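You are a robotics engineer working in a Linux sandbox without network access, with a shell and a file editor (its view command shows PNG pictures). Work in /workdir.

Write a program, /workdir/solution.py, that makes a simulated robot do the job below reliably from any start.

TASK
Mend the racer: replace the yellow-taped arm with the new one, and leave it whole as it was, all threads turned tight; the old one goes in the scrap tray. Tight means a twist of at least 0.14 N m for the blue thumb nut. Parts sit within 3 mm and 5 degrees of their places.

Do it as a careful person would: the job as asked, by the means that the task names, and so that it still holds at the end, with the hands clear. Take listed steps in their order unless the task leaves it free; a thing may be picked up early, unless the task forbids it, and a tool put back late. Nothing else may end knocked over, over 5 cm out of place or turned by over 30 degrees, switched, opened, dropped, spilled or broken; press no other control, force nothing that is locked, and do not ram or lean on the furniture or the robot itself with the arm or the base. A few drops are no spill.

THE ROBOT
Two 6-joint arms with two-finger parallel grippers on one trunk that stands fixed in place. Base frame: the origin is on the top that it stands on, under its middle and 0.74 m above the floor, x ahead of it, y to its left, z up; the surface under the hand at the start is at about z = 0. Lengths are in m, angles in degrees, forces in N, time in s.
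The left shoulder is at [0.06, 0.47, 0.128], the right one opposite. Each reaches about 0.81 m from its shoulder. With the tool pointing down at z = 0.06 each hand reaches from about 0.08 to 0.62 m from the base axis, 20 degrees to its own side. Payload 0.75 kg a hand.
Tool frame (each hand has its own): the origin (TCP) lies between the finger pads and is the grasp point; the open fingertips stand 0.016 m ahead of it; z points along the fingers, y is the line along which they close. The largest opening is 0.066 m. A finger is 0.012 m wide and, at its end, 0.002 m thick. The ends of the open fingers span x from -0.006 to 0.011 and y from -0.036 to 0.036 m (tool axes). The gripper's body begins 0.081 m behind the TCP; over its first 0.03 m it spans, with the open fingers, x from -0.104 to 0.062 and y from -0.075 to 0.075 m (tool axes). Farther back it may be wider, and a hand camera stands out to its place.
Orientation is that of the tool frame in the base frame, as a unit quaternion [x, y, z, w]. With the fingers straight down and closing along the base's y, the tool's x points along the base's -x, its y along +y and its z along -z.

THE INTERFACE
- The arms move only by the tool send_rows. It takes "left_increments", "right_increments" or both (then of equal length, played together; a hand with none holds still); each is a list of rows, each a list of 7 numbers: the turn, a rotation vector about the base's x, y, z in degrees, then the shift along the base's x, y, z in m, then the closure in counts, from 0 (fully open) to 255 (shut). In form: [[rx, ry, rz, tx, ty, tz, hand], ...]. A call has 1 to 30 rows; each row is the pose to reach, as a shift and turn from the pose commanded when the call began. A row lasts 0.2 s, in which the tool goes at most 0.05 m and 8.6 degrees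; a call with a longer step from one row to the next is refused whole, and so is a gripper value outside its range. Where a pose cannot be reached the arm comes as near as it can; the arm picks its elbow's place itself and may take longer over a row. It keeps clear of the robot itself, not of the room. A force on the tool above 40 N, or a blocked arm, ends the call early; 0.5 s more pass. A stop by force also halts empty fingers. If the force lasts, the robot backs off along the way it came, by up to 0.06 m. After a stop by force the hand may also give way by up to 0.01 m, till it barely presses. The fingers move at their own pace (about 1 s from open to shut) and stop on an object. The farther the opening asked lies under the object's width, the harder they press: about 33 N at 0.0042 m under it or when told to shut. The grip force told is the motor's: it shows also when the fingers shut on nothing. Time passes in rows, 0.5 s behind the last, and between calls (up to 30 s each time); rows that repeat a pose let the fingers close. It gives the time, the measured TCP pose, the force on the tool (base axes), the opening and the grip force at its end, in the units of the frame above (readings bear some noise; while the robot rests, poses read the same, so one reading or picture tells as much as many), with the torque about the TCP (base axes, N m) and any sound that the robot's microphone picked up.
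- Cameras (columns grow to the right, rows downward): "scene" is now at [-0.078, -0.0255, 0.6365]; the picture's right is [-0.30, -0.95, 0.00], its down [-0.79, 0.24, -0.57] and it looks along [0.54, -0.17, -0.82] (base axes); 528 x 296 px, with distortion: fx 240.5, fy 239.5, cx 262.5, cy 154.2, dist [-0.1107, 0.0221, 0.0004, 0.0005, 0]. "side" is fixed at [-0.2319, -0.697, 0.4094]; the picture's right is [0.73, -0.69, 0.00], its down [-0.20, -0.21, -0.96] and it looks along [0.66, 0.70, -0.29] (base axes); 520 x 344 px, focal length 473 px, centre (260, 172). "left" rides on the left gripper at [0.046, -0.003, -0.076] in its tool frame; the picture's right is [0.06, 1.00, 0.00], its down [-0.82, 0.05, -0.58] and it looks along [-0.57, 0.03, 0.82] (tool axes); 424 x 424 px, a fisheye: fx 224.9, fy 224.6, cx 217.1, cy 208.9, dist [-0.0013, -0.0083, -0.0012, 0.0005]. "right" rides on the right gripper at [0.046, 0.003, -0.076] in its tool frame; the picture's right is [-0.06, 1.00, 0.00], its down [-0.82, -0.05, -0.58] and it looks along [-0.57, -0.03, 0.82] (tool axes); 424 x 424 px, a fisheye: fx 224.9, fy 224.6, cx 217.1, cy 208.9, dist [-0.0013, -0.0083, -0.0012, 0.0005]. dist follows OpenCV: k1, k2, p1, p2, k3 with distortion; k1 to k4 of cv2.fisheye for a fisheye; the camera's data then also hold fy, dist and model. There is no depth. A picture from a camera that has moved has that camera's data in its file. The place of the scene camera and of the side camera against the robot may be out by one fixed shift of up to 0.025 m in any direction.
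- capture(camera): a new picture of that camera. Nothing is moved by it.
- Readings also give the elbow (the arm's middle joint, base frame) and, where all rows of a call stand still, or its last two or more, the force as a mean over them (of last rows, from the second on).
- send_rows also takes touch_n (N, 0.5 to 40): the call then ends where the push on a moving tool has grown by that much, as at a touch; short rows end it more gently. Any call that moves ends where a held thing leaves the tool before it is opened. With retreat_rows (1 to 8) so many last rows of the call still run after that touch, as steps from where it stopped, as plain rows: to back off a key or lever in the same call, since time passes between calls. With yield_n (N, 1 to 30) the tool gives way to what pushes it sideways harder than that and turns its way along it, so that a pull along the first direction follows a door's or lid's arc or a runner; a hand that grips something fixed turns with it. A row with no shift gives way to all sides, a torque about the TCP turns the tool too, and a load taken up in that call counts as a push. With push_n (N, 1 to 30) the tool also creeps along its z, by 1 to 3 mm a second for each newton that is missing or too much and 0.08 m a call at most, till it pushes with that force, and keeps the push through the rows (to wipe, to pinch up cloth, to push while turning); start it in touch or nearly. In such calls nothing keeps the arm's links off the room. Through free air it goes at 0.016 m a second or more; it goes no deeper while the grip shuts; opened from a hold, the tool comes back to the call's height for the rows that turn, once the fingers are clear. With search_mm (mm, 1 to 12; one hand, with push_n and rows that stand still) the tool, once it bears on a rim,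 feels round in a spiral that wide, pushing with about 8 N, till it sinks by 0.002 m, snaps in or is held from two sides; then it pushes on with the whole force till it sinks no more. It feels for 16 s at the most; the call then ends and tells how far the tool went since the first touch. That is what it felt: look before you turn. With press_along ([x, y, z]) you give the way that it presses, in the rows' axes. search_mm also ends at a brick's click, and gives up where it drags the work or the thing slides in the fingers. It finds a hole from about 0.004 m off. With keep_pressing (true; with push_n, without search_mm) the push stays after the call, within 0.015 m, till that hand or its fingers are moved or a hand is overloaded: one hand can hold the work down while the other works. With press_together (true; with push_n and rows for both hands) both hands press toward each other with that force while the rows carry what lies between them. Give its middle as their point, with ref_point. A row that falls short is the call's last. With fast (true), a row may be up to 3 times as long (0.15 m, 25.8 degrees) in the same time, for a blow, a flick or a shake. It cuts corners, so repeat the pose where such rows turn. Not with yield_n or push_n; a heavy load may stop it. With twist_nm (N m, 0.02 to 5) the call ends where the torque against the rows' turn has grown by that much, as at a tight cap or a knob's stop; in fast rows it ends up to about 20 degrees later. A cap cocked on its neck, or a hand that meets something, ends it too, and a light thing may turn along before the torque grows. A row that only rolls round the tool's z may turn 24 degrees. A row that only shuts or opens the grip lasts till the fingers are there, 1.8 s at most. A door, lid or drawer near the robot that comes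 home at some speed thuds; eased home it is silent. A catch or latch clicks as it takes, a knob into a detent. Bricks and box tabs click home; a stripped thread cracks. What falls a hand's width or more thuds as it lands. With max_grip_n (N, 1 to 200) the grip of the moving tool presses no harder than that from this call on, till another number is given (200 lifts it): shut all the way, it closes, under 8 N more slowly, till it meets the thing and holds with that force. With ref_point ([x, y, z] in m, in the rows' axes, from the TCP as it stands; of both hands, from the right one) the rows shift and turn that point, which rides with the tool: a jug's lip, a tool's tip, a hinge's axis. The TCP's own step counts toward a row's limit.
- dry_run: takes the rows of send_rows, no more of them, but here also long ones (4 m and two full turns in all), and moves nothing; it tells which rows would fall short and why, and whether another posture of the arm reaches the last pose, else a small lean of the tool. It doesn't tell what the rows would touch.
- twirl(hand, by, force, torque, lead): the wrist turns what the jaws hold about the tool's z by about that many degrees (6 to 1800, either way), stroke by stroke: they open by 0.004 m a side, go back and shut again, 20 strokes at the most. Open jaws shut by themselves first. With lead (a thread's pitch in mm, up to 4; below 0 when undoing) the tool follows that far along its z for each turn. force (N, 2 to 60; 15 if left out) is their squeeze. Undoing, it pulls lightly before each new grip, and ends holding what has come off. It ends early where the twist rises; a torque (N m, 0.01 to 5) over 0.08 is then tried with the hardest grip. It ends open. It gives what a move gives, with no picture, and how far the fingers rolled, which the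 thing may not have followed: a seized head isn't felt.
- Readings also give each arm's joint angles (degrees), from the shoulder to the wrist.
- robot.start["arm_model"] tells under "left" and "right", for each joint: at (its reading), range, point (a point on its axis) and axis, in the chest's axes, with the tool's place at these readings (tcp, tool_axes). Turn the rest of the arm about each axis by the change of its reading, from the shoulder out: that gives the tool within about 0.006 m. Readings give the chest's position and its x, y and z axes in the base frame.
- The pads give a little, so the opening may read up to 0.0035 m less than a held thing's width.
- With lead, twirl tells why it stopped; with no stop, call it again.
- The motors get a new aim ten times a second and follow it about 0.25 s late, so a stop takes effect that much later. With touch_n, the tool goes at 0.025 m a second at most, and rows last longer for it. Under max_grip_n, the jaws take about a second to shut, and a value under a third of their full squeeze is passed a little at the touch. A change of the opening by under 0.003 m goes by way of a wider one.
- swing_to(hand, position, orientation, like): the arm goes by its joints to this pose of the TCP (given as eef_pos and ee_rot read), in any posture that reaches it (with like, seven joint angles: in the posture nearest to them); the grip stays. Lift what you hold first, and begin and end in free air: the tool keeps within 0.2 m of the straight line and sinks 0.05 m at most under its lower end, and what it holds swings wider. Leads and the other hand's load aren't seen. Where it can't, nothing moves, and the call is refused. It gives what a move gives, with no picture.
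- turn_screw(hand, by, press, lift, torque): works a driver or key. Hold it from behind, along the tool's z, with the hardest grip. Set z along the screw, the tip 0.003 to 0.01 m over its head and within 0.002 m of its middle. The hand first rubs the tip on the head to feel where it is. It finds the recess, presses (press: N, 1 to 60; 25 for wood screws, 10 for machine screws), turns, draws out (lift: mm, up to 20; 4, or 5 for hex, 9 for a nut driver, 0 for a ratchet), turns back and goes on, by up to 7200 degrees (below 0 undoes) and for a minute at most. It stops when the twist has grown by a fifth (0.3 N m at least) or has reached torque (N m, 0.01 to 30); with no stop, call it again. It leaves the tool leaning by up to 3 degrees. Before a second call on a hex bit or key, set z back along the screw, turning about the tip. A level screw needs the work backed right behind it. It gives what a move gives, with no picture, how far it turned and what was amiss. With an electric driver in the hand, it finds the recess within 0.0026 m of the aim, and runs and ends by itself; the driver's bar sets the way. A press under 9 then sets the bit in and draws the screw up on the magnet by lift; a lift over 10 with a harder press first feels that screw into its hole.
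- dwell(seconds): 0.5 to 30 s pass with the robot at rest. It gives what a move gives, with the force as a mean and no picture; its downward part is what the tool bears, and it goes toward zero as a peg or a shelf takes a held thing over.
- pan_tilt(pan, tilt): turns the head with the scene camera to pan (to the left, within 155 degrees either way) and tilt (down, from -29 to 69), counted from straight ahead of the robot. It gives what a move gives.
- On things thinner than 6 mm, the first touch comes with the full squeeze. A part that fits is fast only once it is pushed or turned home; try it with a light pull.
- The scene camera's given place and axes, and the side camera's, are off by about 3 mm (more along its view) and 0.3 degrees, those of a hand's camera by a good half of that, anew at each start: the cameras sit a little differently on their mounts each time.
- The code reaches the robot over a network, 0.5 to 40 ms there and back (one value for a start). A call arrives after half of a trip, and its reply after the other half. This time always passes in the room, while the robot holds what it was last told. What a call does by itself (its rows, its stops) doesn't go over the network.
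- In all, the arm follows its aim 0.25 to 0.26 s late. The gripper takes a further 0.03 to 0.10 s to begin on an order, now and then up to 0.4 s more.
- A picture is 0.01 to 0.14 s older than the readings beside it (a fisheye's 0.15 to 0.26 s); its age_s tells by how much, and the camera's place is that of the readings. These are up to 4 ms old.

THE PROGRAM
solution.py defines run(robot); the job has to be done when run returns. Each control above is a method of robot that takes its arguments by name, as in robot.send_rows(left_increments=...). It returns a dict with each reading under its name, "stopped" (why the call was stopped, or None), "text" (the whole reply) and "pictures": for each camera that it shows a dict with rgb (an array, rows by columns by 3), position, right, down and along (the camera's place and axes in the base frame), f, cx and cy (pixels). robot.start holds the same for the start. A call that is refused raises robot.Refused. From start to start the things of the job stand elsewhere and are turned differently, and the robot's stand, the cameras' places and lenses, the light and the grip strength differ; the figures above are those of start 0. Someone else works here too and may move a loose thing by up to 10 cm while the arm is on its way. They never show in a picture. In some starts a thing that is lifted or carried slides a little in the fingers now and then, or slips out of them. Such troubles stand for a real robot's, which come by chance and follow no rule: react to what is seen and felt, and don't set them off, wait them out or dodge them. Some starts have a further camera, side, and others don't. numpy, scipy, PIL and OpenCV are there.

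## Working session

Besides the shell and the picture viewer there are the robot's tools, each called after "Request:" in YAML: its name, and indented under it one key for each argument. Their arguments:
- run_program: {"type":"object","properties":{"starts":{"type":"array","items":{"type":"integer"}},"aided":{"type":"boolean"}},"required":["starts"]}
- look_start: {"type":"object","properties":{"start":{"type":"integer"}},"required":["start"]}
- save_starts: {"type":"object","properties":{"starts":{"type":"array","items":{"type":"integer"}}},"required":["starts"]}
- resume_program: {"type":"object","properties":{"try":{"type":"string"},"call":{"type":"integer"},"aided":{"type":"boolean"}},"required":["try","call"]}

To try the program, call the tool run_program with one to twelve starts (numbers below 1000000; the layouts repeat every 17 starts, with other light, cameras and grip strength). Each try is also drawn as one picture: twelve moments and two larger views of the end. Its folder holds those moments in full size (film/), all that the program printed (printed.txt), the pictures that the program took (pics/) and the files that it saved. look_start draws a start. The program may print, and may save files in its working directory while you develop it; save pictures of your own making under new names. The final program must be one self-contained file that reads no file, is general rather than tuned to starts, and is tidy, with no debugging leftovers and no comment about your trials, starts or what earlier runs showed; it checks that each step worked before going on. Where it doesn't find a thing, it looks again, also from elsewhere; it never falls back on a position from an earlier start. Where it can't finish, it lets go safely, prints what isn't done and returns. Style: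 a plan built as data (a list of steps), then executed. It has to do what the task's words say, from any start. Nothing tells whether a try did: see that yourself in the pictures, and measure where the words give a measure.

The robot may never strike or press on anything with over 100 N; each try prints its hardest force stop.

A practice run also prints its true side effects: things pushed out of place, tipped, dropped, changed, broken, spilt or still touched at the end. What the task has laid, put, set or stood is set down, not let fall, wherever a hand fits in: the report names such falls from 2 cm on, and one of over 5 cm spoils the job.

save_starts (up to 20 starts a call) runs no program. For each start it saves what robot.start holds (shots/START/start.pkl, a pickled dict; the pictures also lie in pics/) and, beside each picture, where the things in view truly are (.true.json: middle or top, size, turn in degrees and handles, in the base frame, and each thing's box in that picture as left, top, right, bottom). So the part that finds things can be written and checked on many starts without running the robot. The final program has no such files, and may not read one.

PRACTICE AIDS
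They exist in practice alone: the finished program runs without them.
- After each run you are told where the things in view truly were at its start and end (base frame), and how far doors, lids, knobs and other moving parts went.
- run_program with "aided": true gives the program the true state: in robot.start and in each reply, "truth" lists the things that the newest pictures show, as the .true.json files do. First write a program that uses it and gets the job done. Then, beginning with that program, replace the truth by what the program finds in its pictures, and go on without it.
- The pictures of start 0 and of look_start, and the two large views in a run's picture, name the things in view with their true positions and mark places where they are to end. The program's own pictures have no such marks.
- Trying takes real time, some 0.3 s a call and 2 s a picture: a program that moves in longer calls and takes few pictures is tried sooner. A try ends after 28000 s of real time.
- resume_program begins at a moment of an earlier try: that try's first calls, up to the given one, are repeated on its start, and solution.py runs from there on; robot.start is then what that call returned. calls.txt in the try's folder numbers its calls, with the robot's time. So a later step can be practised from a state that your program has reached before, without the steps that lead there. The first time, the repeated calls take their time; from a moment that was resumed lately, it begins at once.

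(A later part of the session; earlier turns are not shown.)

```bash
cd /workdir && cat geo.py sight.py
```

```text
import contextlib
import copy
import functools

import cv2
import numpy as np
from scipy.optimize import least_squares
from scipy.spatial.transform import Rotation


def turn(axis, degrees):
    T = np.eye(4)
    T[:3, :3] = Rotation.from_euler(axis, degrees, degrees=True).as_matrix()
    return T


def shift(x=0.0, y=0.0, z=0.0):
    T = np.eye(4)
    T[:3, 3] = x, y, z
    return T


def inv(T):
    out = np.eye(4)
    out[:3, :3] = T[:3, :3].T
    out[:3, 3] = -T[:3, :3].T @ T[:3, 3]
    return out


def carry(T, points):
    return np.asarray(points, float) @ T[:3, :3].T + T[:3, 3]


def step(v):
    """The pose with shift v[:3] and rotation vector v[3:] (degrees)."""
    T = shift(*v[:3])
    T[:3, :3] = Rotation.from_rotvec(v[3:], degrees=True).as_matrix()
    return T


def unstep(T):
    return np.r_[T[:3, 3], Rotation.from_matrix(T[:3, :3]).as_rotvec(degrees=True)]


def unit(v):
    return v / (np.linalg.norm(v, axis=-1, keepdims=True) + 1e-12)


def apart(a, b, size=20.0):
    """How far two poses differ, for a thing of this size."""
    return np.linalg.norm((a - b) * [size, size, size, 1], axis=(-2, -1))


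def tilt(pose):
    """The angle between the pose's z and the vertical."""
    return np.degrees(np.arccos(np.clip(pose[..., 2, 2], -1, 1)))


def heading(pose):
    return np.degrees(np.arctan2(pose[1, 0], pose[0, 0]))


def level(pose):
    """The pose at the same place and heading, upright and at height 0."""
    return shift(*pose[:2, 3]) @ turn("z", heading(pose))


def facing(pose, like):
    """The pose, turned end for end if its x points against that of the other one."""
    return pose @ turn("z", 180 * (pose[:3, 0] @ like[:3, 0] < 0))


class Lens:
    """Maps between pixels and directions in a camera's own frame."""

    def __init__(self, pic):
        self.f = np.array([pic["f"], pic.get("fy", pic["f"])], float)
        self.c = np.array([pic["cx"], pic["cy"]], float)
        self.size = np.array(pic["rgb"].shape[1::-1])
        self.fisheye = pic.get("model") == "fisheye"
        k = np.r_[pic.get("dist", []), np.zeros(5)]
        self.angle = a = np.linspace(0, 1.5 if self.fisheye else 1.1, 2000)
        if self.fisheye:
            self.radius = a * (1 + k[0] * a**2 + k[1] * a**4 + k[2] * a**6 + k[3] * a**8)
        else:
            r = np.tan(a)
            self.radius = np.maximum.accumulate(r * (1 + k[0] * r**2 + k[1] * r**4 + k[4] * r**6))

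    def pixels(self, p):
        rho = np.hypot(p[..., 0], p[..., 1]) + 1e-12
        r = np.interp(np.arctan2(rho, p[..., 2]), self.angle, self.radius, right=9.0)
        return p[..., :2] * (r / rho)[..., None] * self.f + self.c

    def rays(self, uv):
        d = (np.asarray(uv, float) - self.c) / self.f
        r = np.hypot(d[..., 0], d[..., 1]) + 1e-12
        a = np.interp(r, self.radius, self.angle)
        return np.concatenate([d * (np.sin(a) / r)[..., None], np.cos(a)[..., None]], -1)

    def sees(self, uv, margin=3):
        ok = np.all((uv > margin) & (uv < self.size - 1 - margin), -1)
        if self.fisheye:
            ok &= np.linalg.norm(uv - self.c, axis=-1) < 238 - margin
        return ok


def disc(radius, n=24):
    a = (np.arange(n) + 0.5) * 2 * np.pi / n
    return radius / np.cos(np.pi / n / 1.3) * np.c_[np.cos(a), np.sin(a)]


def rect(x0, x1, width, corner=0.0):
    """Outline from x0 to x1, centred in y, with rounded corners."""
    a = np.radians(np.linspace(0, 90, 5) if corner else [0.0])
    w = width / 2 - corner
    centres = [(x1 - corner, w), (x0 + corner, w), (x0 + corner, -w), (x1 - corner, -w)]
    return np.vstack([c + corner * np.c_[np.cos(a + k * np.pi / 2), np.sin(a + k * np.pi / 2)]
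                      for k, c in enumerate(np.array(centres))])


class Solid:
    """A convex body through outlines stacked along z; rings are (z, outline)."""

    def __init__(self, stuff, rings, at=np.eye(4), traced=True):
        self.stuff, self.traced = stuff, traced
        v = carry(at, np.array([np.c_[o, np.full(len(o), z)] for z, o in rings]))
        m, n = v.shape[:2]
        nxt = np.roll(v, -1, 1)
        side = unit(np.cross(nxt[1:] - v[:-1], v[1:] - nxt[:-1]))
        up = np.tile(at[:3, 2], (1, n, 1))
        bands = np.concatenate([-up, side, up])
        self.normals = np.vstack([side.reshape(-1, 3), -at[:3, 2], at[:3, 2]])
        self.offsets = (v.reshape(-1, 3) @ self.normals.T).max(0)
        self.corners = v.reshape(-1, 3)
        self.centre = (self.corners.max(0) + self.corners.min(0)) / 2
        self.radius = np.linalg.norm(self.corners - self.centre, axis=1).max()
        rims = np.stack([v, nxt, bands[:-1], bands[1:]], 2).reshape(-1, 4, 3)
        seams = np.stack([v[:-1], v[1:], side, np.roll(side, 1, 1)], 2).reshape(-1, 4, 3)
        self.edges = np.vstack([rims, seams])

    def moved(self, T):
        other = copy.copy(self)
        other.normals, other.centre, other.corners = self.normals @ T[:3, :3].T, carry(T, self.centre), carry(T, self.corners)
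        other.offsets = self.offsets + other.normals @ T[:3, 3]
        other.edges = self.edges @ T[:3, :3].T + np.outer([1, 1, 0, 0], T[:3, 3])
        return other

    def distance(self, points, limit):
        """The least distance of the points from the body, limit at the most."""
        near = points[np.linalg.norm(points - self.centre, axis=1) < self.radius + limit]
        return (near @ self.normals.T - self.offsets).max(1).min(initial=limit)

    def frame(self, spacing=3.0):
        """Points along the body's edges."""
        return np.vstack([np.linspace(a, b, int(np.linalg.norm(b - a) / spacing) + 1, endpoint=False)
                          for a, b in self.edges[:, :2]])

    def hit(self, eye, rays):
        """Distance along each ray to the body, inf where it misses."""
        out = np.full(len(rays), np.inf)
        c = self.centre - eye
        near = np.flatnonzero(c @ c - np.maximum(rays @ c, 0) ** 2 < self.radius**2)
        if len(near):
            slope = rays[near] @ self.normals.T
            t = (self.offsets - self.normals @ eye) / np.where(slope == 0, 1e-12, slope)
            enter = np.where(slope < 0, t, 0).max(1)
            leave = np.where(slope >= 0, t, np.inf).min(1)
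            out[near] = np.where((enter < leave) & (enter > 0), enter, np.inf)
        return out


def prism(stuff, outline, z0, z1, at=np.eye(4), traced=True):
    return Solid(stuff, [(z0, outline), (z1, outline)], at, traced)
from geo import *

PAINT = {
    "ground": (115, 160, 120), "dark": (50, 48, 47), "orange": (215, 110, 45), "teal": (25, 130, 130),
    "copper": (175, 100, 55), "steel": (170, 165, 160), "yellow": (200, 165, 55), "silver": (200, 198, 195),
    "blue": (45, 85, 175), "rib": (100, 100, 105), "red": (190, 50, 45),
    "wood": (190, 160, 110), "knurl": (35, 70, 105), "mixed": (0, 0, 0),
}
TINT = {
    "ground": (90, 155, 0.14, 0.5, 66, 999), "dark": (0, 360, 0, 0.5, 0, 100), "orange": (11, 34, 0.52, 1, 50, 999),
    "teal": (156, 200, 0.3, 1, 30, 999), "copper": (10, 45, 0.2, 1, 50, 999), "yellow": (38, 60, 0.55, 1, 70, 999),
    "silver": (0, 360, 0, 0.18, 70, 999), "blue": (203, 245, 0.45, 1, 30, 999), "rib": (0, 360, 0, 0.25, 0, 170),
    "red": (-15, 12, 0.5, 1, 50, 999), "wood": (28, 65, 0.2, 0.58, 70, 999), "knurl": (180, 245, 0.3, 1, 10, 999),
}
STUFF = {name: k for k, name in enumerate(PAINT)}
RGB = np.array(list(PAINT.values()), np.float32)
WIDE = ((16, 7), (10, 4), (6, 2), (4, 1), (3, 0.7))
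NEAR = WIDE[1:]
BLOOM = 0.5


def blueness(rgb):
    """High on the nuts, whether they glare or lie in shade."""
    return (rgb[..., 2] - rgb[..., 0]) / (rgb[..., 2] + rgb[..., 0] + 20)


def cast(scene, eye, rays):
    """For each ray: the distance to the first solid, its running number and its stuff."""
    depth, who, stuff = np.full(len(rays), np.inf), np.full(len(rays), -1), np.zeros(len(rays), int)
    k = 0
    for solids, pose in scene:
        start, local = carry(inv(pose), eye), rays @ pose[:3, :3]
        for solid in solids:
            t = solid.hit(start, local)
            first = t < depth
            depth[first], who[first], stuff[first] = t[first], k, STUFF[solid.stuff]
            k += 1
    return depth, who, stuff


def seen_from_above(solids, pose, count=100):
    """Evenly spread points of the solids' upper side, and their stuff."""
    corners = carry(pose, np.vstack([s.corners for s in solids]))
    grid = np.mgrid[0:1:61j, 0:1:61j, 0:1].reshape(3, -1).T * np.ptp(corners, axis=0) + corners.min(0)
    eye = corners.mean(0) + [0, 0, 3000]
    rays = unit(grid - eye)
    depth, _, stuff = cast([(solids, pose)], eye, rays)
    chosen = np.random.default_rng(0).permutation(np.flatnonzero(np.isfinite(depth) & (stuff != STUFF["mixed"])))[:count]
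    return eye + rays[chosen] * depth[chosen, None], stuff[chosen]


class Fit:
    """A part's pose as found in a picture, with the share and the number of outline points that agree."""

    def __init__(self, pose, share=0.0, count=0.0):
        self.pose, self.share, self.count, self.merit = pose, share, count, 0.0


class View:
    """A picture, the pose of its camera and the fingers in front of it. A scene is a list of (solids, pose)."""

    def __init__(self, pic, eye, fingers=()):
        self.lens, self.eye, self.fingers = Lens(pic), eye, list(fingers)
        rgb = pic["rgb"].astype(np.float32)
        r, g, b = cv2.blur(rgb, (5, 5))[::3, ::3].reshape(-1, 3).T
        board = (g > 1.06 * r) & (g > 1.04 * b) & (g < 2.2 * r) & (g > 45) & (g < 250)
        if board.sum() > 150:
            board &= g >= np.percentile(g[board], 40)
            rgb *= RGB[0] / np.median([r[board], g[board], b[board]], 1).astype(np.float32)
        self.rgb = rgb

    def tints(self):
        """For each stuff, a map of the pixels that have its colour."""
        h, s, v = cv2.split(cv2.cvtColor(np.maximum(cv2.GaussianBlur(self.rgb, (0, 0), 0.7), 1), cv2.COLOR_RGB2HSV))
        maps = np.zeros((len(PAINT), *h.shape), bool)
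        for name, (h0, h1, s0, s1, v0, v1) in TINT.items():
            maps[STUFF[name]] = ((h - h0) % 360 <= h1 - h0) & (s >= s0) & (s <= s1) & (v >= v0) & (v <= v1)
        maps[STUFF["dark"]] &= ~maps[STUFF["ground"]]
        return maps

    def pixels(self, points):
        return self.lens.pixels(carry(inv(self.eye), points))

    def rays(self, uv):
        return self.lens.rays(uv) @ self.eye[:3, :3].T

    def on_level(self, uv, z):
        """Where the rays of these pixels meet the level z."""
        rays = self.rays(uv)
        return self.eye[:3, 3] + rays * ((z - self.eye[2, 3]) / np.minimum(rays[..., 2:], -1e-3))

    def cast(self, scene, uv):
        return cast(scene + self.fingers, self.eye[:3, 3], self.rays(uv))

    def expected(self, scene):
        """The stuff that the scene puts at each pixel."""
        height, width = self.rgb.shape[:2]
        v, u = np.mgrid[1.5:height:4, 1.5:width:4]
        stuff = self.cast(scene, np.c_[u.ravel(), v.ravel()])[2].reshape(u.shape).astype(np.uint8)
        return cv2.resize(stuff, (width, height), interpolation=cv2.INTER_NEAREST)

    def guesses(self, solids, key, rests, others, allowed, count=4):
        """The resting poses in which the solids' colours agree best with the picture, with their scores."""
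        tints, known = self.tints(), self.expected(others)
        bare = tints[STUFF["ground"]] | tints[STUFF["wood"]]
        taken = np.array([cv2.dilate(np.uint8(known == k), np.ones((5, 5))) > 0 for k in range(len(PAINT))])
        size = int(85 * self.lens.f[0] / self.eye[2, 3])
        filled = cv2.morphologyEx(np.uint8(~bare & ~tints[STUFF["red"]]), cv2.MORPH_CLOSE, np.ones((5, 5)))
        large = cv2.morphologyEx(filled, cv2.MORPH_OPEN, cv2.getStructuringElement(cv2.MORPH_ELLIPSE, (size, size)))
        blind = taken[STUFF["mixed"]] | (large > 0)
        merit = np.where(tints, ~taken, np.where(bare, -1, 0.5 * (known == 0)))
        merit = np.array([cv2.blur(np.float32(m * ~blind), (3, 3)) for m in merit])
        seeds = cv2.blur(np.float32(tints[STUFF[key]] & ~taken[STUFF[key]] & ~blind), (13, 13)) > 0.02
        seeds = np.argwhere(seeds)[:, ::-1]
        found = []
        for rest in rests:
            points, stuff = seen_from_above(solids, rest)
            anchor = np.average(points, 0, (stuff == STUFF[key]) + 1e-6)
            places = np.unique(np.round(self.on_level(seeds, anchor[2]) / 4) * [4, 4, 0], axis=0)
            places = places[allowed(places)]
            places = places[::len(places) // 1000 + 1]
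            for yaw in range(0, 360 * bool(len(places)), 10):
                spin = turn("z", yaw) @ shift(-anchor[0], -anchor[1])
                uv = self.pixels(places[:, None] + carry(spin, points))
                u, v = np.moveaxis(np.clip(np.round(uv).astype(int), 0, self.lens.size - 1), -1, 0)
                scores = (merit[stuff, v, u] * self.lens.sees(uv)).mean(1)
                found += [(scores[k], shift(*places[k]) @ spin @ rest) for k in np.argsort(-scores)[:3]]
        corners, best = np.vstack([s.corners[::6] for s in solids]), []
        for score, pose in sorted(found, key=lambda f: -f[0]):
            if score > 0.15 and len(best) < count and all(
                    np.linalg.norm(carry(pose, corners) - carry(other, corners), axis=1).mean() > 12 for _, other in best):
                best.append((score, pose))
        return best

    def outline(self, solids, pose, others, spacing=3.0):
        """Visible points of the solids' outlines: place on the part, pixel, normal, stuff inside and outside."""
        edges = np.vstack([s.edges for s in solids])
        owner = np.concatenate([np.full(len(s.edges), k if s.traced else -9) for k, s in enumerate(solids)])
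        sight = edges[:, 0] - carry(inv(pose), self.eye[:3, 3])
        rim = np.flatnonzero(((sight * edges[:, 2]).sum(1) * (sight * edges[:, 3]).sum(1) < 0) & (owner >= 0))
        ends = self.pixels(carry(pose, edges[rim, :2]))
        length = np.minimum(np.linalg.norm(ends[:, 0] - ends[:, 1], axis=1), 300) / spacing
        run = np.r_[0, np.cumsum(length)]
        marks = np.arange(0.5, run[-1])
        j = np.searchsorted(run, marks) - 1
        e, part = rim[j], (marks - run[j]) / length[j]
        way = edges[e, 1] - edges[e, 0]
        points = edges[e, 0] + part[:, None] * way
        uv = self.pixels(carry(pose, points))
        along = unit(self.pixels(carry(pose, points + 0.05 * unit(way))) - uv)
        normal = along[:, ::-1] * [1, -1]
        outward = self.pixels(carry(pose, points + 0.05 * unit(edges[e, 2] + edges[e, 3]))) - uv
        normal *= np.sign((normal * outward).sum(1))[:, None]
        probes = [(-1.2, 0), (-1, 1.2), (-1, -1.2), (1.2, 0), (1.2, 1.2), (1.2, -1.2), (2.5, 0)]
        depth, who, stuff = (a.reshape(len(probes), -1) for a in self.cast(
            [(solids, pose)] + others, np.vstack([uv + a * normal + b * along for a, b in probes])))
        ok = self.lens.sees(uv, 5) & (who[0] == owner[e]) & (depth[3] > depth[0] - 3)
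        ok &= (stuff[:3] == stuff[0]).all(0) & (stuff[3:] == stuff[3]).all(0) & (stuff[3] != STUFF["mixed"])
        ok &= np.linalg.norm(RGB[stuff[0]] - RGB[stuff[3]], axis=1) > 45
        self.dev = e[ok], part[ok]  # DEV
        return points[ok], uv[ok], normal[ok], stuff[0][ok], stuff[3][ok]

    def edges_near(self, uv, normal, inner, outer, reach):
        """Offsets and weights of the fitting colour steps along each normal."""
        s = np.arange(-reach - 2.5, reach + 2.6, 0.5)
        profile = 0
        for side in (-0.8, 0, 0.8):
            q = (uv[:, None] + s[:, None] * normal[:, None] + side * normal[:, None, ::-1] * [-1, 1]).astype(np.float32)
            profile = profile + cv2.remap(self.rgb, q[..., 0], q[..., 1], cv2.INTER_CUBIC, None, cv2.BORDER_REPLICATE) / 3
        jump, inside, outside, s = profile[:, 2:-6] - profile[:, 6:-2], profile[:, :-8], profile[:, 8:], s[4:-4]
        size = np.linalg.norm(jump, axis=2) + 1e-6
        paint, ground = RGB[inner][:, None], RGB[outer][:, None]
        shade = np.clip((inside * paint).sum(2, keepdims=True) / (paint**2).sum(2, keepdims=True), 0.4, 1)
        wanted = shade * paint - np.where((outer == 0)[:, None, None], outside, np.maximum(shade, 0.7) * ground)
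        agree = np.maximum((jump * unit(wanted)).sum(2) / size, 0)
        hues = np.linalg.norm(unit(paint) - unit(ground), axis=2)
        unlike = np.where(hues > 0.3, np.minimum(np.linalg.norm(unit(paint) - unit(outside), axis=2) / (0.4 * hues + 1e-6), 1), 1)
        strength = np.minimum(size / (0.3 * np.linalg.norm(paint - ground, axis=2)), 1) * (agree * unlike) ** 2
        face, wall = (inner == STUFF["blue"])[:, None], (inner == STUFF["knurl"])[:, None]
        bluer = np.clip((blueness(inside) - blueness(outside)) / 0.2, 0, 1) ** 2
        crease = face * (outer == STUFF["knurl"])[:, None] * (blueness(inside) > 0.15) + wall * (blueness(outside) < 0.12)
        strength = np.where(face | wall, np.minimum(size / 20, 1) * np.maximum(bluer, 0.45 * crease), strength)
        left, mid, right = size[:, :-2], size[:, 1:-1], size[:, 2:]
        peak = (mid >= left) & (mid > right) & (mid > 10)
        a, b = inside.mean(2)[:, 1:-1] + 1, outside.mean(2)[:, 1:-1] + 1
        offset = s[1:-1] + peak * 0.25 * (left - right) / np.where(peak, left - 2 * mid + right, 1)
        return offset - BLOOM * (a - b) / (abs(a) + abs(b)), peak * strength[:, 1:-1]

    def fit(self, solids, pose, others, spread, axes=np.eye(3), stages=NEAR, prior=None):
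        """Moves the solids till their outlines lie on the picture's edges.

        spread says how far the pose may be from the prior: three shifts and three turns along the given axes.
        """
        frame = shift(*carry(pose, np.mean([s.centre for s in solids], 0)))
        frame[:3, :3] = axes
        held = inv(frame) @ (pose if prior is None else prior)
        x, firm = unstep(inv(frame) @ pose @ inv(held)), 1 / np.square(spread)
        for reach, sigma in stages:
            points, uv, normal, inner, outer = self.outline(solids, pose, others)
            if len(points) < 8:
                return Fit(pose)
            offset, weight = self.edges_near(uv, normal, inner, outer, reach)
            for _ in range(4):
                now, *moved = [((self.pixels(carry(frame @ step(x + d) @ held, points)) - uv) * normal).sum(1)
                               for d in np.r_[np.zeros((1, 6)), 0.01 * np.eye(6)]]
                slope = (np.array(moved) - now).T / 0.01
                votes = weight * np.exp(-0.5 * ((offset - now[:, None]) / sigma) ** 2)
                best = np.arange(len(votes)), votes.argmax(1)
                w = votes[best] / (2 * sigma**2)
                x += np.linalg.solve(slope.T @ (slope * w[:, None]) + np.diag(firm),
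                                     slope.T @ (w * (offset[best] - now)) - firm * x)
            pose = frame @ step(x) @ held
        good = np.minimum(votes[best] / 0.4, 1)
        self.last = dict(uv=uv + now[:, None] * normal, sc=votes[best], res=offset[best] - now, X=points, n=normal, a=inner, b=outer, e=self.dev[0], fr=self.dev[1], H=slope.T @ (slope * w[:, None]) + np.diag(firm))  # DEV
        return Fit(pose, good.mean(), good.sum())
```

```bash
cd /workdir && cat parts.py hand.py
```

```text
from geo import *

DOWN = np.diag([-1.0, 1.0, -1.0, 1.0])
TIP = 16.9
BOARD = 9.0
STUD = 44.0
MOTOR = 103.0
SLOTS = (45, 135, -135, -45)


def arm_solids(taped=False, at=np.eye(4)):
    motor = at @ shift(MOTOR)
    beam = np.array([(16, -8.3), (48, -8.2), (92, -6.35), (92, 6.35), (48, 8.2), (16, 8.3)])
    solids = [prism("dark", beam, 28.5, 34, at), prism("dark", disc(14.9), 28.5, 34, motor),
              prism("dark", disc(12), 34, 38.7, motor), prism("teal", disc(13.7), 38.7, 54, motor),
              prism("mixed", disc(2.5, 8), 54, 65, motor, False),
              Solid("orange", [(9, rect(99, 107.4, 20.4)), (28.5, rect(97.3, 108, 12))], at),
              prism("yellow", rect(28, 31.9, 9.7), 34, 34.1, at)]
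    solids += [prism("copper", rect(5.5, 11.4, 4.5), 54, 54.1, motor @ turn("z", 60 * k)) for k in range(6)]
    if taped:
        solids += [prism("yellow", rect(51.4, 63.5, 16.3), 28.1, 35.6, at),
                   prism("mixed", rect(64.5, 82, 17), 34, 36, at, False)]
    return solids


def canopy_solids():
    rings = [(37, rect(-61.8, 61.8, 44.4, 9.3))]
    for a in np.radians([0, 30, 60, 90]):
        d = 6.15 * (1 - np.cos(a))
        rings.append((64.05 - 6.15 * (1 - np.sin(a)), rect(d - 61, 61 - d, 42 - 2 * d, 9.3 - d)))
    return [Solid("orange", rings)] + [prism("dark", rect(x - 1.55, x + 1.55, 24.1), 64.05, 64.15)
                                       for x in (-28, -20, -12, 12, 20, 28)]


def plate_solids():
    return ([prism("silver", rect(-57.9, 57.9, 43.8, 6), 34.5, 36.6), prism("dark", rect(-14.85, 14.85, 29.8), 36.6, 48.6)]
            + [prism("rib", rect(x - 0.85, x + 0.85, 23.8), 48.6, 48.9) for x in range(-10, 11, 4)])


def nut_solids():
    faces = [prism(stuff, outline, z - 0.05, z + 0.05) for stuff, outline, z in (
        ("blue", disc(10.9), 49.95), ("blue", disc(10.9), 41.95), ("blue", disc(5.3, 12), 36.65),
        ("dark", disc(2.5, 12), 50.0), ("dark", disc(2.5, 12), 36.6))]
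    return faces + [prism("knurl", disc(10.9), 42, 49.9), prism("knurl", disc(5.3, 12), 36.7, 41.9)]


def body_solids():
    return [prism("dark", rect(-84, 84, 44.2, 8.2), 25.1, 28.5), prism("dark", rect(-33, 33, 66.1, 5), 25.1, 28.5),
            prism("dark", rect(-50, 50, 36), 9, 25.1, traced=False),
            prism("orange", rect(-82.6, -65.6, 23.2), 28.5, 48.2),
            prism("dark", disc(6.4, 12), -91.9, -82.6, shift(z=40.8) @ turn("y", 90)),
            prism("orange", rect(66.5, 81.5, 19.2), 28.5, 38.2),
            prism("dark", disc(4.4, 12), 0, 25, shift(78.7, 0, 35.6) @ turn("y", 58)),
            *[prism("mixed", disc(2.5, 8), 28.5, 58, shift(x), False) for x in (-STUD, STUD)]]


def finger_solids(gap, stuff="dark"):
    """Both fingers in the tool frame. As "mixed" they are a little larger, to mask what they hide."""
    more = 0.8 * (stuff == "mixed")
    solids = []
    for side in (1, -1):
        def section(x0, x1, thickness):
            y0, y1 = sorted([side * (gap / 2 - more), side * (gap / 2 + thickness + more)])
            return np.array([(x1 + more, y1), (x0 - more, y1), (x0 - more, y0), (x1 + more, y0)])
        solids += [Solid(stuff, [(-28, section(-9.65, 18.25, 16.2)), (TIP, section(-2, 8.05, 1.8))]),
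                   Solid("mixed", [(-70, section(-30, 26, 70)), (-38, section(-14, 22, 70))], traced=False),
                   Solid("mixed", [(-40, section(-14, 22, 32)), (-26, section(-11, 20, 21))], traced=False)]
    return solids


def resting(solids, roll=0.0, pitch=0.0):
    """The pose in which solids, turned so, lie on the board."""
    pose = turn("y", pitch) @ turn("x", roll)
    return shift(z=BOARD - min(carry(pose, s.corners)[:, 2].min() for s in solids)) @ pose


def tray_solids():
    def wall(out, length, yaw):
        return Solid("red", [(9, rect(out - 6, out - 3, length - 8)), (37, rect(out - 3, out, length - 6))], turn("z", yaw))

    return [prism("red", rect(-80, 80, 70), 9, 13), wall(85, 80, 0), wall(40, 170, 90), wall(85, 80, 180), wall(40, 170, 270)]


def surroundings(y=0.0, width=1600.0):
    """What the hands keep away from: the robot's mast and feet, the back wall, and the leaflet that stands around y."""
    return [prism("mixed", disc(55), 0, 700), *[prism("mixed", disc(85), 0, 160, shift(60, side)) for side in (-470, 470)],
            prism("mixed", rect(680, 900, 2000), 0, 700),
            Solid("mixed", [(0, rect(505, 800, width)), (280, rect(600, 800, width))], shift(y=y))]


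@functools.cache
def gripper_points(gap):
    """Points on the edges of the fingers, the gripper's body and its camera, in the tool frame."""
    fingers = finger_solids(gap)
    bulk = [*fingers[2::3], prism("dark", rect(-20, 24, 150), -81, -55), prism("dark", rect(-104, 62, 150), -111, -81),
            prism("dark", rect(25, 72, 44), -100, -68)]
    return np.vstack([s.frame(3) for s in fingers[::3]] + [s.frame(12) for s in bulk])


class Grips:
    """The tool poses, in a part's frame, in which the fingers close on a centre; the less their cost, the better."""

    def __init__(self, centre, width, depth, headings, cost, play, inset=3.0):
        ways = [(h, lean) for h in headings for lean in range(-180, 180, 10)]
        self.centre, self.width, self.play = centre, width, play
        self.costs = np.array([cost(*way) for way in ways])
        self.poses = np.array([shift(*centre) @ turn("z", h) @ turn("y", lean) @ DOWN @ shift(-inset, 0, depth - TIP)
                               for h, lean in ways])


class Part:
    """A thing on the bench. Its pose is kept against its base: a hand, the racer's body, or None for the bench.

    Its holes start onto their pins at the height entry, if they are within leeway of them. A nut's rise is how far
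    above its seat it stands on its thread.
    """

    def __init__(self, name, solids, colour, lies=((0, 0),), grips=None, seat=None, holes=None, entry=0.0, leeway=0.7):
        self.name, self.solids, self.colour, self.grips = name, solids, colour, grips
        self.seat, self.holes, self.entry, self.leeway = seat, holes, entry, leeway
        self.rests = [resting(solids, *lie) for lie in lies]
        self.twofold = name in ("canopy", "plate")
        self.points = np.vstack([s.frame(8) for s in solids])
        self.centre = (self.points.min(0) + self.points.max(0)) / 2
        self.size = np.ptp(self.points, axis=0).max()
        self.small = self.size < 30
        self.base, self.local, self.sure, self.not_at, self.rise = None, None, False, [], 0.0

    @property
    def pose(self):
        return self.local if self.base is None else self.base.pose @ self.local

    @property
    def place(self):
        return carry(self.pose, self.centre)

    def leanings(self):
        """Poses in which the part may lie on or against other things after a fall."""
        rolls = range(0, 181, 30) if self.twofold else range(-135, 181, 45)
        return ([shift(z=height) @ rest for height in (19, 28) for rest in self.rests[:2]]
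                + [resting(self.solids, roll, pitch) for roll in rolls for pitch in (-25, 0, 25) if not self.small])

    def lowest(self, pose):
        return carry(pose, self.points)[:, 2].min()

    def put(self, pose, base):
        self.base, self.local = base, pose if base is None else inv(base.pose) @ pose


def make_parts():
    def upright(_, lean):
        return (lean / 4) ** 2

    def by_the_sides(heading, lean):
        return (lean / 4) ** 2 + 5 * (heading % 180 > 0)

    def root_in_view(heading, lean):
        return ((abs(heading) - 25) / 20) ** 2 + ((lean - 20) / 15) ** 2

    arm_lies = ((0, -13), (0, 0), (93, -8), (-93, -8))
    roots = [(23, 0, 28.5), (37, 0, 28.5)]
    bell = Grips((MOTOR, 0, 46.5), 27.4, 6.5, range(-175, 180, 10), root_in_view, [1, 0.5, 2, 1.5, 2, 2])
    head = Grips((0, 0, 46), 22.2, 5.5, range(0, 360, 30), upright, [0.25, 0.3, 3, 0.3, 0.3, 0.3], inset=0.7)
    parts = [Part("body", body_solids(), "orange"), Part("tray", tray_solids(), "red"),
             Part("canopy", canopy_solids(), "orange", ((0, 0), (90, 0), (180, 0)),
                  Grips((0, 0, 50), 43.5, 6.5, (0, 180), upright, [2, 0.5, 3, 1, 2, 1]), np.eye(4), [(-STUD, 0, 52), (STUD, 0, 52)], 6, 1.2),
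             Part("plate", plate_solids(), "silver", ((0, 0), (180, 0)),
                  Grips((0, 0, 42.6), 29.8, 3.6, (0, 90, 180, 270), by_the_sides, [2, 0.5, 3, 1, 2, 1]), np.eye(4), [(-STUD, 0, 34.5), (STUD, 0, 34.5)], 24),
             Part("old arm", arm_solids(taped=True), "teal", arm_lies, bell, None, roots, 5, 0.4),
             Part("new arm", arm_solids(), "teal", arm_lies, bell, None, roots, 5, 0.4)]
    parts += [Part(name, nut_solids(), "blue", ((0, 0), (41, 0), (90, 0), (180, 0)), head, shift(x), [(0, 0, 36.6)], 22)
              for name, x in (("front nut", -STUD), ("rear nut", STUD))]
    parts += [Part(f"arm {k}", arm_solids(), "teal", arm_lies, bell, None, roots, 5, 0.4) for k in (1, 2, 3)]
    return {part.name: part for part in parts}
from sight import *
from parts import *
from devh import trace  # DEV

FULL_GAP = 66.0
SLACK = np.array([0.27, 0.62, 0.44, 0.12, 0.12, 0.3])
SAG = np.array([0.0, -0.9, -0.55, 0.0, 0.0, 0.0])
CAMERA = {"right": step([46, 3, -76, -26.9, -28.5, 90.3]), "left": step([46, -2.4, -76, -28.04, -26.45, 83.6])}


def pose_of(position, axes):
    T = shift(*(1000 * np.asarray(position, float)))
    T[:3, :3] = Rotation.from_matrix(np.transpose(axes)).as_matrix()
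    return T


def error(goal, pose):
    """Shift and turn, along the base's axes, that lead from pose to goal."""
    return np.r_[goal[:3, 3] - pose[:3, 3], Rotation.from_matrix(goal[:3, :3] @ pose[:3, :3].T).as_rotvec(degrees=True)]


class Hand:
    """One arm with its gripper and camera. Poses are true ones: the readings with the joints' offsets added."""

    def __init__(self, robot, side):
        self.robot, self.side = robot, side
        model, self.used = robot.start["arm_model"][side], [0, 1, 3, 4, 5, 6]
        chest = np.array(robot.start["chest position"])
        self.at, self.limits = np.array(model["at"])[self.used], np.array(model["range"])[self.used]
        self.points = 1000 * (np.array(model["point"])[self.used] + chest)
        self.axes = unit(np.array(model["axis"])[self.used])
        self.home = pose_of(np.add(model["tcp"], chest), model["tool_axes"])
        self.offsets, self.sag, self.slack, self.mount = np.zeros(6), SAG.copy(), SLACK.copy(), CAMERA[side]
        self.sense = np.sign(self.axes[5] @ self.home[:3, 2])
        self.stand, self.closure, self.calibrated, self.astray, self.sounds = np.eye(4), 0.0, False, False, []
        self.resting = shift(230, 0.85 * self.points[0, 1], 250) @ DOWN
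        self.note(robot.start)
        self.aim = self.read
        self.find_mount(robot.start["pictures"].get(side) or self.picture())

    def find_mount(self, picture):
        """Places the camera on the gripper by where it sees the fingers."""
        fit = View(picture, self.mount).fit(finger_solids(self.gap), np.eye(4), [], [1, 1, 1, 0.15, 0.15, 0.15], stages=WIDE)
        if fit.share > 0.5:
            self.mount = inv(fit.pose) @ self.mount

    def forward(self, q):
        """The tool's pose at these joint angles, and its change per degree of each joint."""
        T, axes, points = np.eye(4), [], []
        turns = Rotation.from_rotvec(self.axes * (q - self.at)[:, None], degrees=True).as_matrix()
        for R, point, axis in zip(turns, self.points, self.axes):
            axes.append(T[:3, :3] @ axis)
            points.append(carry(T, point))
            joint = shift(*(point - R @ point))
            joint[:3, :3] = R
            T = T @ joint
        T = T @ self.home
        return T, np.vstack([np.radians(np.cross(axes, T[:3, 3] - np.array(points))).T, np.transpose(axes)])

    def inverse(self, goal, q):
        q = np.array(q, float)
        for _ in range(40):
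            pose, jacobian = self.forward(q)
            change = np.linalg.solve(jacobian.T @ jacobian + 1e-3 * np.eye(6), jacobian.T @ error(goal, pose))
            q += change * min(1, 20 / (abs(change).max() + 1e-9))
            if abs(change).max() < 1e-3:
                break
        return q

    def posture(self, goal):
        """The joint readings that bring the tool to the goal, elbow up; None if it is out of reach."""
        goal = inv(self.stand) @ goal
        way = goal[:2, 3] - self.points[0, :2]
        q = np.array([np.degrees(np.arctan2(way[1], way[0])) * np.sign(self.axes[0, 2]), 15, 90, 0, 75, 0])
        q[5] = unstep(inv(self.forward(q)[0]) @ goal)[5] * self.sense
        q = self.inverse(goal, q)
        reached = abs(error(goal, self.forward(q)[0])).max() < 0.1
        q = (q - self.offsets + 180) % 360 - 180
        margin = np.array([5, 5, 18, 5, 5, 8])
        return q if reached and np.all((q > self.limits[:, 0] + margin) & (q < self.limits[:, 1] - margin)) else None

    def needed(self, goal):
        q = self.posture(goal)
        if q is None:
            raise Trouble("a pose is out of reach")
        return q

    def effort(self, goals):
        """For many poses at once: the share of its full length that the arm needs, and the last joint's roll."""
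        shoulder, elbow, wrist = self.points[[1, 2, 4]]
        goals = inv(self.stand) @ goals
        way = (goals @ np.r_[carry(inv(self.home), wrist), 1])[..., :3] - shoulder
        stretch = np.linalg.norm(way, axis=-1) / np.linalg.norm([elbow - shoulder, wrist - elbow], axis=1).sum()
        bend = np.sqrt(np.maximum(1 - stretch**2, 0))[..., None]
        forearm = stretch[..., None] * unit(way) + bend * unit(np.cross(way, np.cross(way, (0, 0, 1))))
        along = [(forearm * goals[..., :3, k]).sum(-1) for k in (0, 1)]
        return stretch, np.degrees(np.arctan2(along[1], -along[0]))

    def sweep(self, end):
        """Poses that the tool passes when its joints go evenly to these readings."""
        return [self.forward(q + self.offsets)[0] for q in np.linspace(self.q, end, 13)]

    def note(self, reply):
        self.reply = reply
        self.sounds += [reply["heard"]] if reply.get("heard") else []
        self.read = pose_of(reply[self.side + "_eef_pos"], Rotation.from_quat(reply[self.side + "_ee_rot"]).as_matrix().T)
        self.q = self.inverse(self.read, np.array(reply[self.side + "_joint angles"])[self.used])
        self.gap, self.twist = 1000 * reply[self.side + "_finger_gap"], reply[self.side + "_moment"][2]

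    @property
    def pose(self):
        return self.stand @ self.forward(self.q + self.offsets)[0]

    @property
    def wrist(self):
        """How far the last joint has rolled the tool about its z."""
        return self.sense * self.q[5]

    def swing(self, goal):
        """Goes by the joints through free air; afterwards the commanded pose is known exactly."""
        q = self.needed(goal)
        aim = self.forward(q + SAG)[0]
        self.note(self.robot.swing_to(
            hand=self.side, position=(aim[:3, 3] / 1000).tolist(), like=np.insert(q, 2, 0).tolist(),
            orientation=Rotation.from_matrix(aim[:3, :3]).as_quat().tolist()))
        self.aim, self.sag, self.astray = aim, SAG.copy(), False

    def regain(self):
        """A stop leaves the commanded pose known only roughly. In free air, a swing on the spot mends that."""
        if self.astray:
            with contextlib.suppress(Trouble, self.robot.Refused):
                self.swing(self.pose)
                trace(f"regained {self.inverse(self.aim, self.q) - self.q}")  # DEV

    def send(self, aims, **options):
        """Commands these poses, one a row. Tells whether all rows were played."""
        rows = [error(aim, self.aim) for aim in aims]
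        rows = [[*map(float, r[3:]), *map(float, r[:3] / 1000), self.closure] for r in rows]
        self.note(self.robot.send_rows(**{self.side + "_increments": rows}, **options))
        short = "out of reach" in self.reply["text"]
        stopped = short or bool(self.reply["stopped"])
        self.aim, self.astray = self.forward(self.q + self.sag)[0] if stopped else aims[-1], self.astray or stopped
        if short:
            raise Trouble("the arm fell short")
        return not stopped

    def move(self, goal, pace=25.0, learn=True, **options):
        """Goes straight to the goal, pace mm a row, leading each joint by its friction."""
        end = self.needed(goal)
        here, goal, q0, span = inv(self.stand) @ self.pose, inv(self.stand) @ goal, self.q, end - self.q
        sweep = self.sweep(end)
        swept = (len(sweep) - 1) * max(np.linalg.norm(error(a, b)[3:]) for a, b in zip(sweep, sweep[1:]))
        n = int(max(np.linalg.norm(goal[:3, 3] - here[:3, 3]) / pace, swept / 6.5)) + 1
        path, far = [q0], abs(span[:5]).max() > 9
        for f in (np.r_[1:n, n - 0.4, n - 0.12, n] if far else np.arange(1, n + 1)) / n:
            pose = self.forward(q0 + f * span + self.offsets)[0]
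            pose[:3, 3] = here[:3, 3] + f * (goal[:3, 3] - here[:3, 3])
            path.append(self.inverse(pose, q0 + f * span + self.offsets) - self.offsets)
        ways = np.clip(np.diff(path, axis=0) / 0.08, -1, 1)
        aims = [self.forward(q + self.sag + self.slack * way)[0] for q, way in zip(path[1:], ways)]
        aims += [aims[-1]] * 2 + [self.forward(end + self.sag)[0]]
        for k in range(0, len(aims), 30):
            if not self.send(aims[k:k + 30], **options):
                return False
        if far:
            self.sag = (self.sag + SAG) / 2
        elif learn:
            miss = np.clip(end - self.q, -0.6, 0.6)
            self.sag += 0.45 * miss
            self.slack = np.clip(self.slack + 0.08 * miss * ways[-1] * (end[2] > 55), 0.3 * SLACK, 2 * SLACK)
        return True

    def nudge(self, change):
        """Turns some joints a little. The others keep their aim, so that friction holds them exactly where they are."""
        end, way = self.q + change, np.clip(change / 0.05, -1, 1)
        aim = np.where(change == 0, self.inverse(self.aim, self.q), end + self.sag)
        rows = [aim + self.slack * way - change * left for left in np.linspace(1, 0, int(abs(change).max() / 0.5) + 2)[1:]]
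        done = self.send([self.forward(q)[0] for q in rows + rows[-1:] * 2 + [aim]])
        self.sag[3:] += 0.3 * np.clip(end - self.q, -0.4, 0.4)[3:] * abs(way[3:])
        return done

    def roll(self, degrees, pace=23.0, **options):
        """Turns the last joint alone, and lets it come to rest."""
        n = int(abs(degrees) / pace) + 1
        return self.send([self.aim @ turn("z", degrees * min(k / n, 1)) for k in range(1, n + 3)], **options)

    def roll_to(self, goal):
        """Rolls to a goal on nearly the same axis. A long roll shakes the joints free of their friction and shows their sag."""
        end = self.needed(goal)
        degrees = self.sense * (end - self.q)[5]
        self.send([self.forward(np.r_[(end + self.sag)[:5], self.inverse(self.aim, self.q)[5]])[0]])
        if self.roll(degrees) and abs(degrees) > 150:
            self.sag[:5] += 0.5 * np.clip(end - self.q, -0.6, 0.6)[:5]

    def set_gap(self, gap, **options):
        self.closure = float(np.clip(255 * (1 - gap / FULL_GAP), 0, 255))
        self.send([self.aim], **options)

    def picture(self):
        return self.robot.capture(camera=self.side)["pictures"][self.side]

    def look(self):
        return View(self.picture(), self.pose @ self.mount, [(finger_solids(self.gap, "mixed"), self.pose)])


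class Trouble(Exception):
    """A step did not work."""
```

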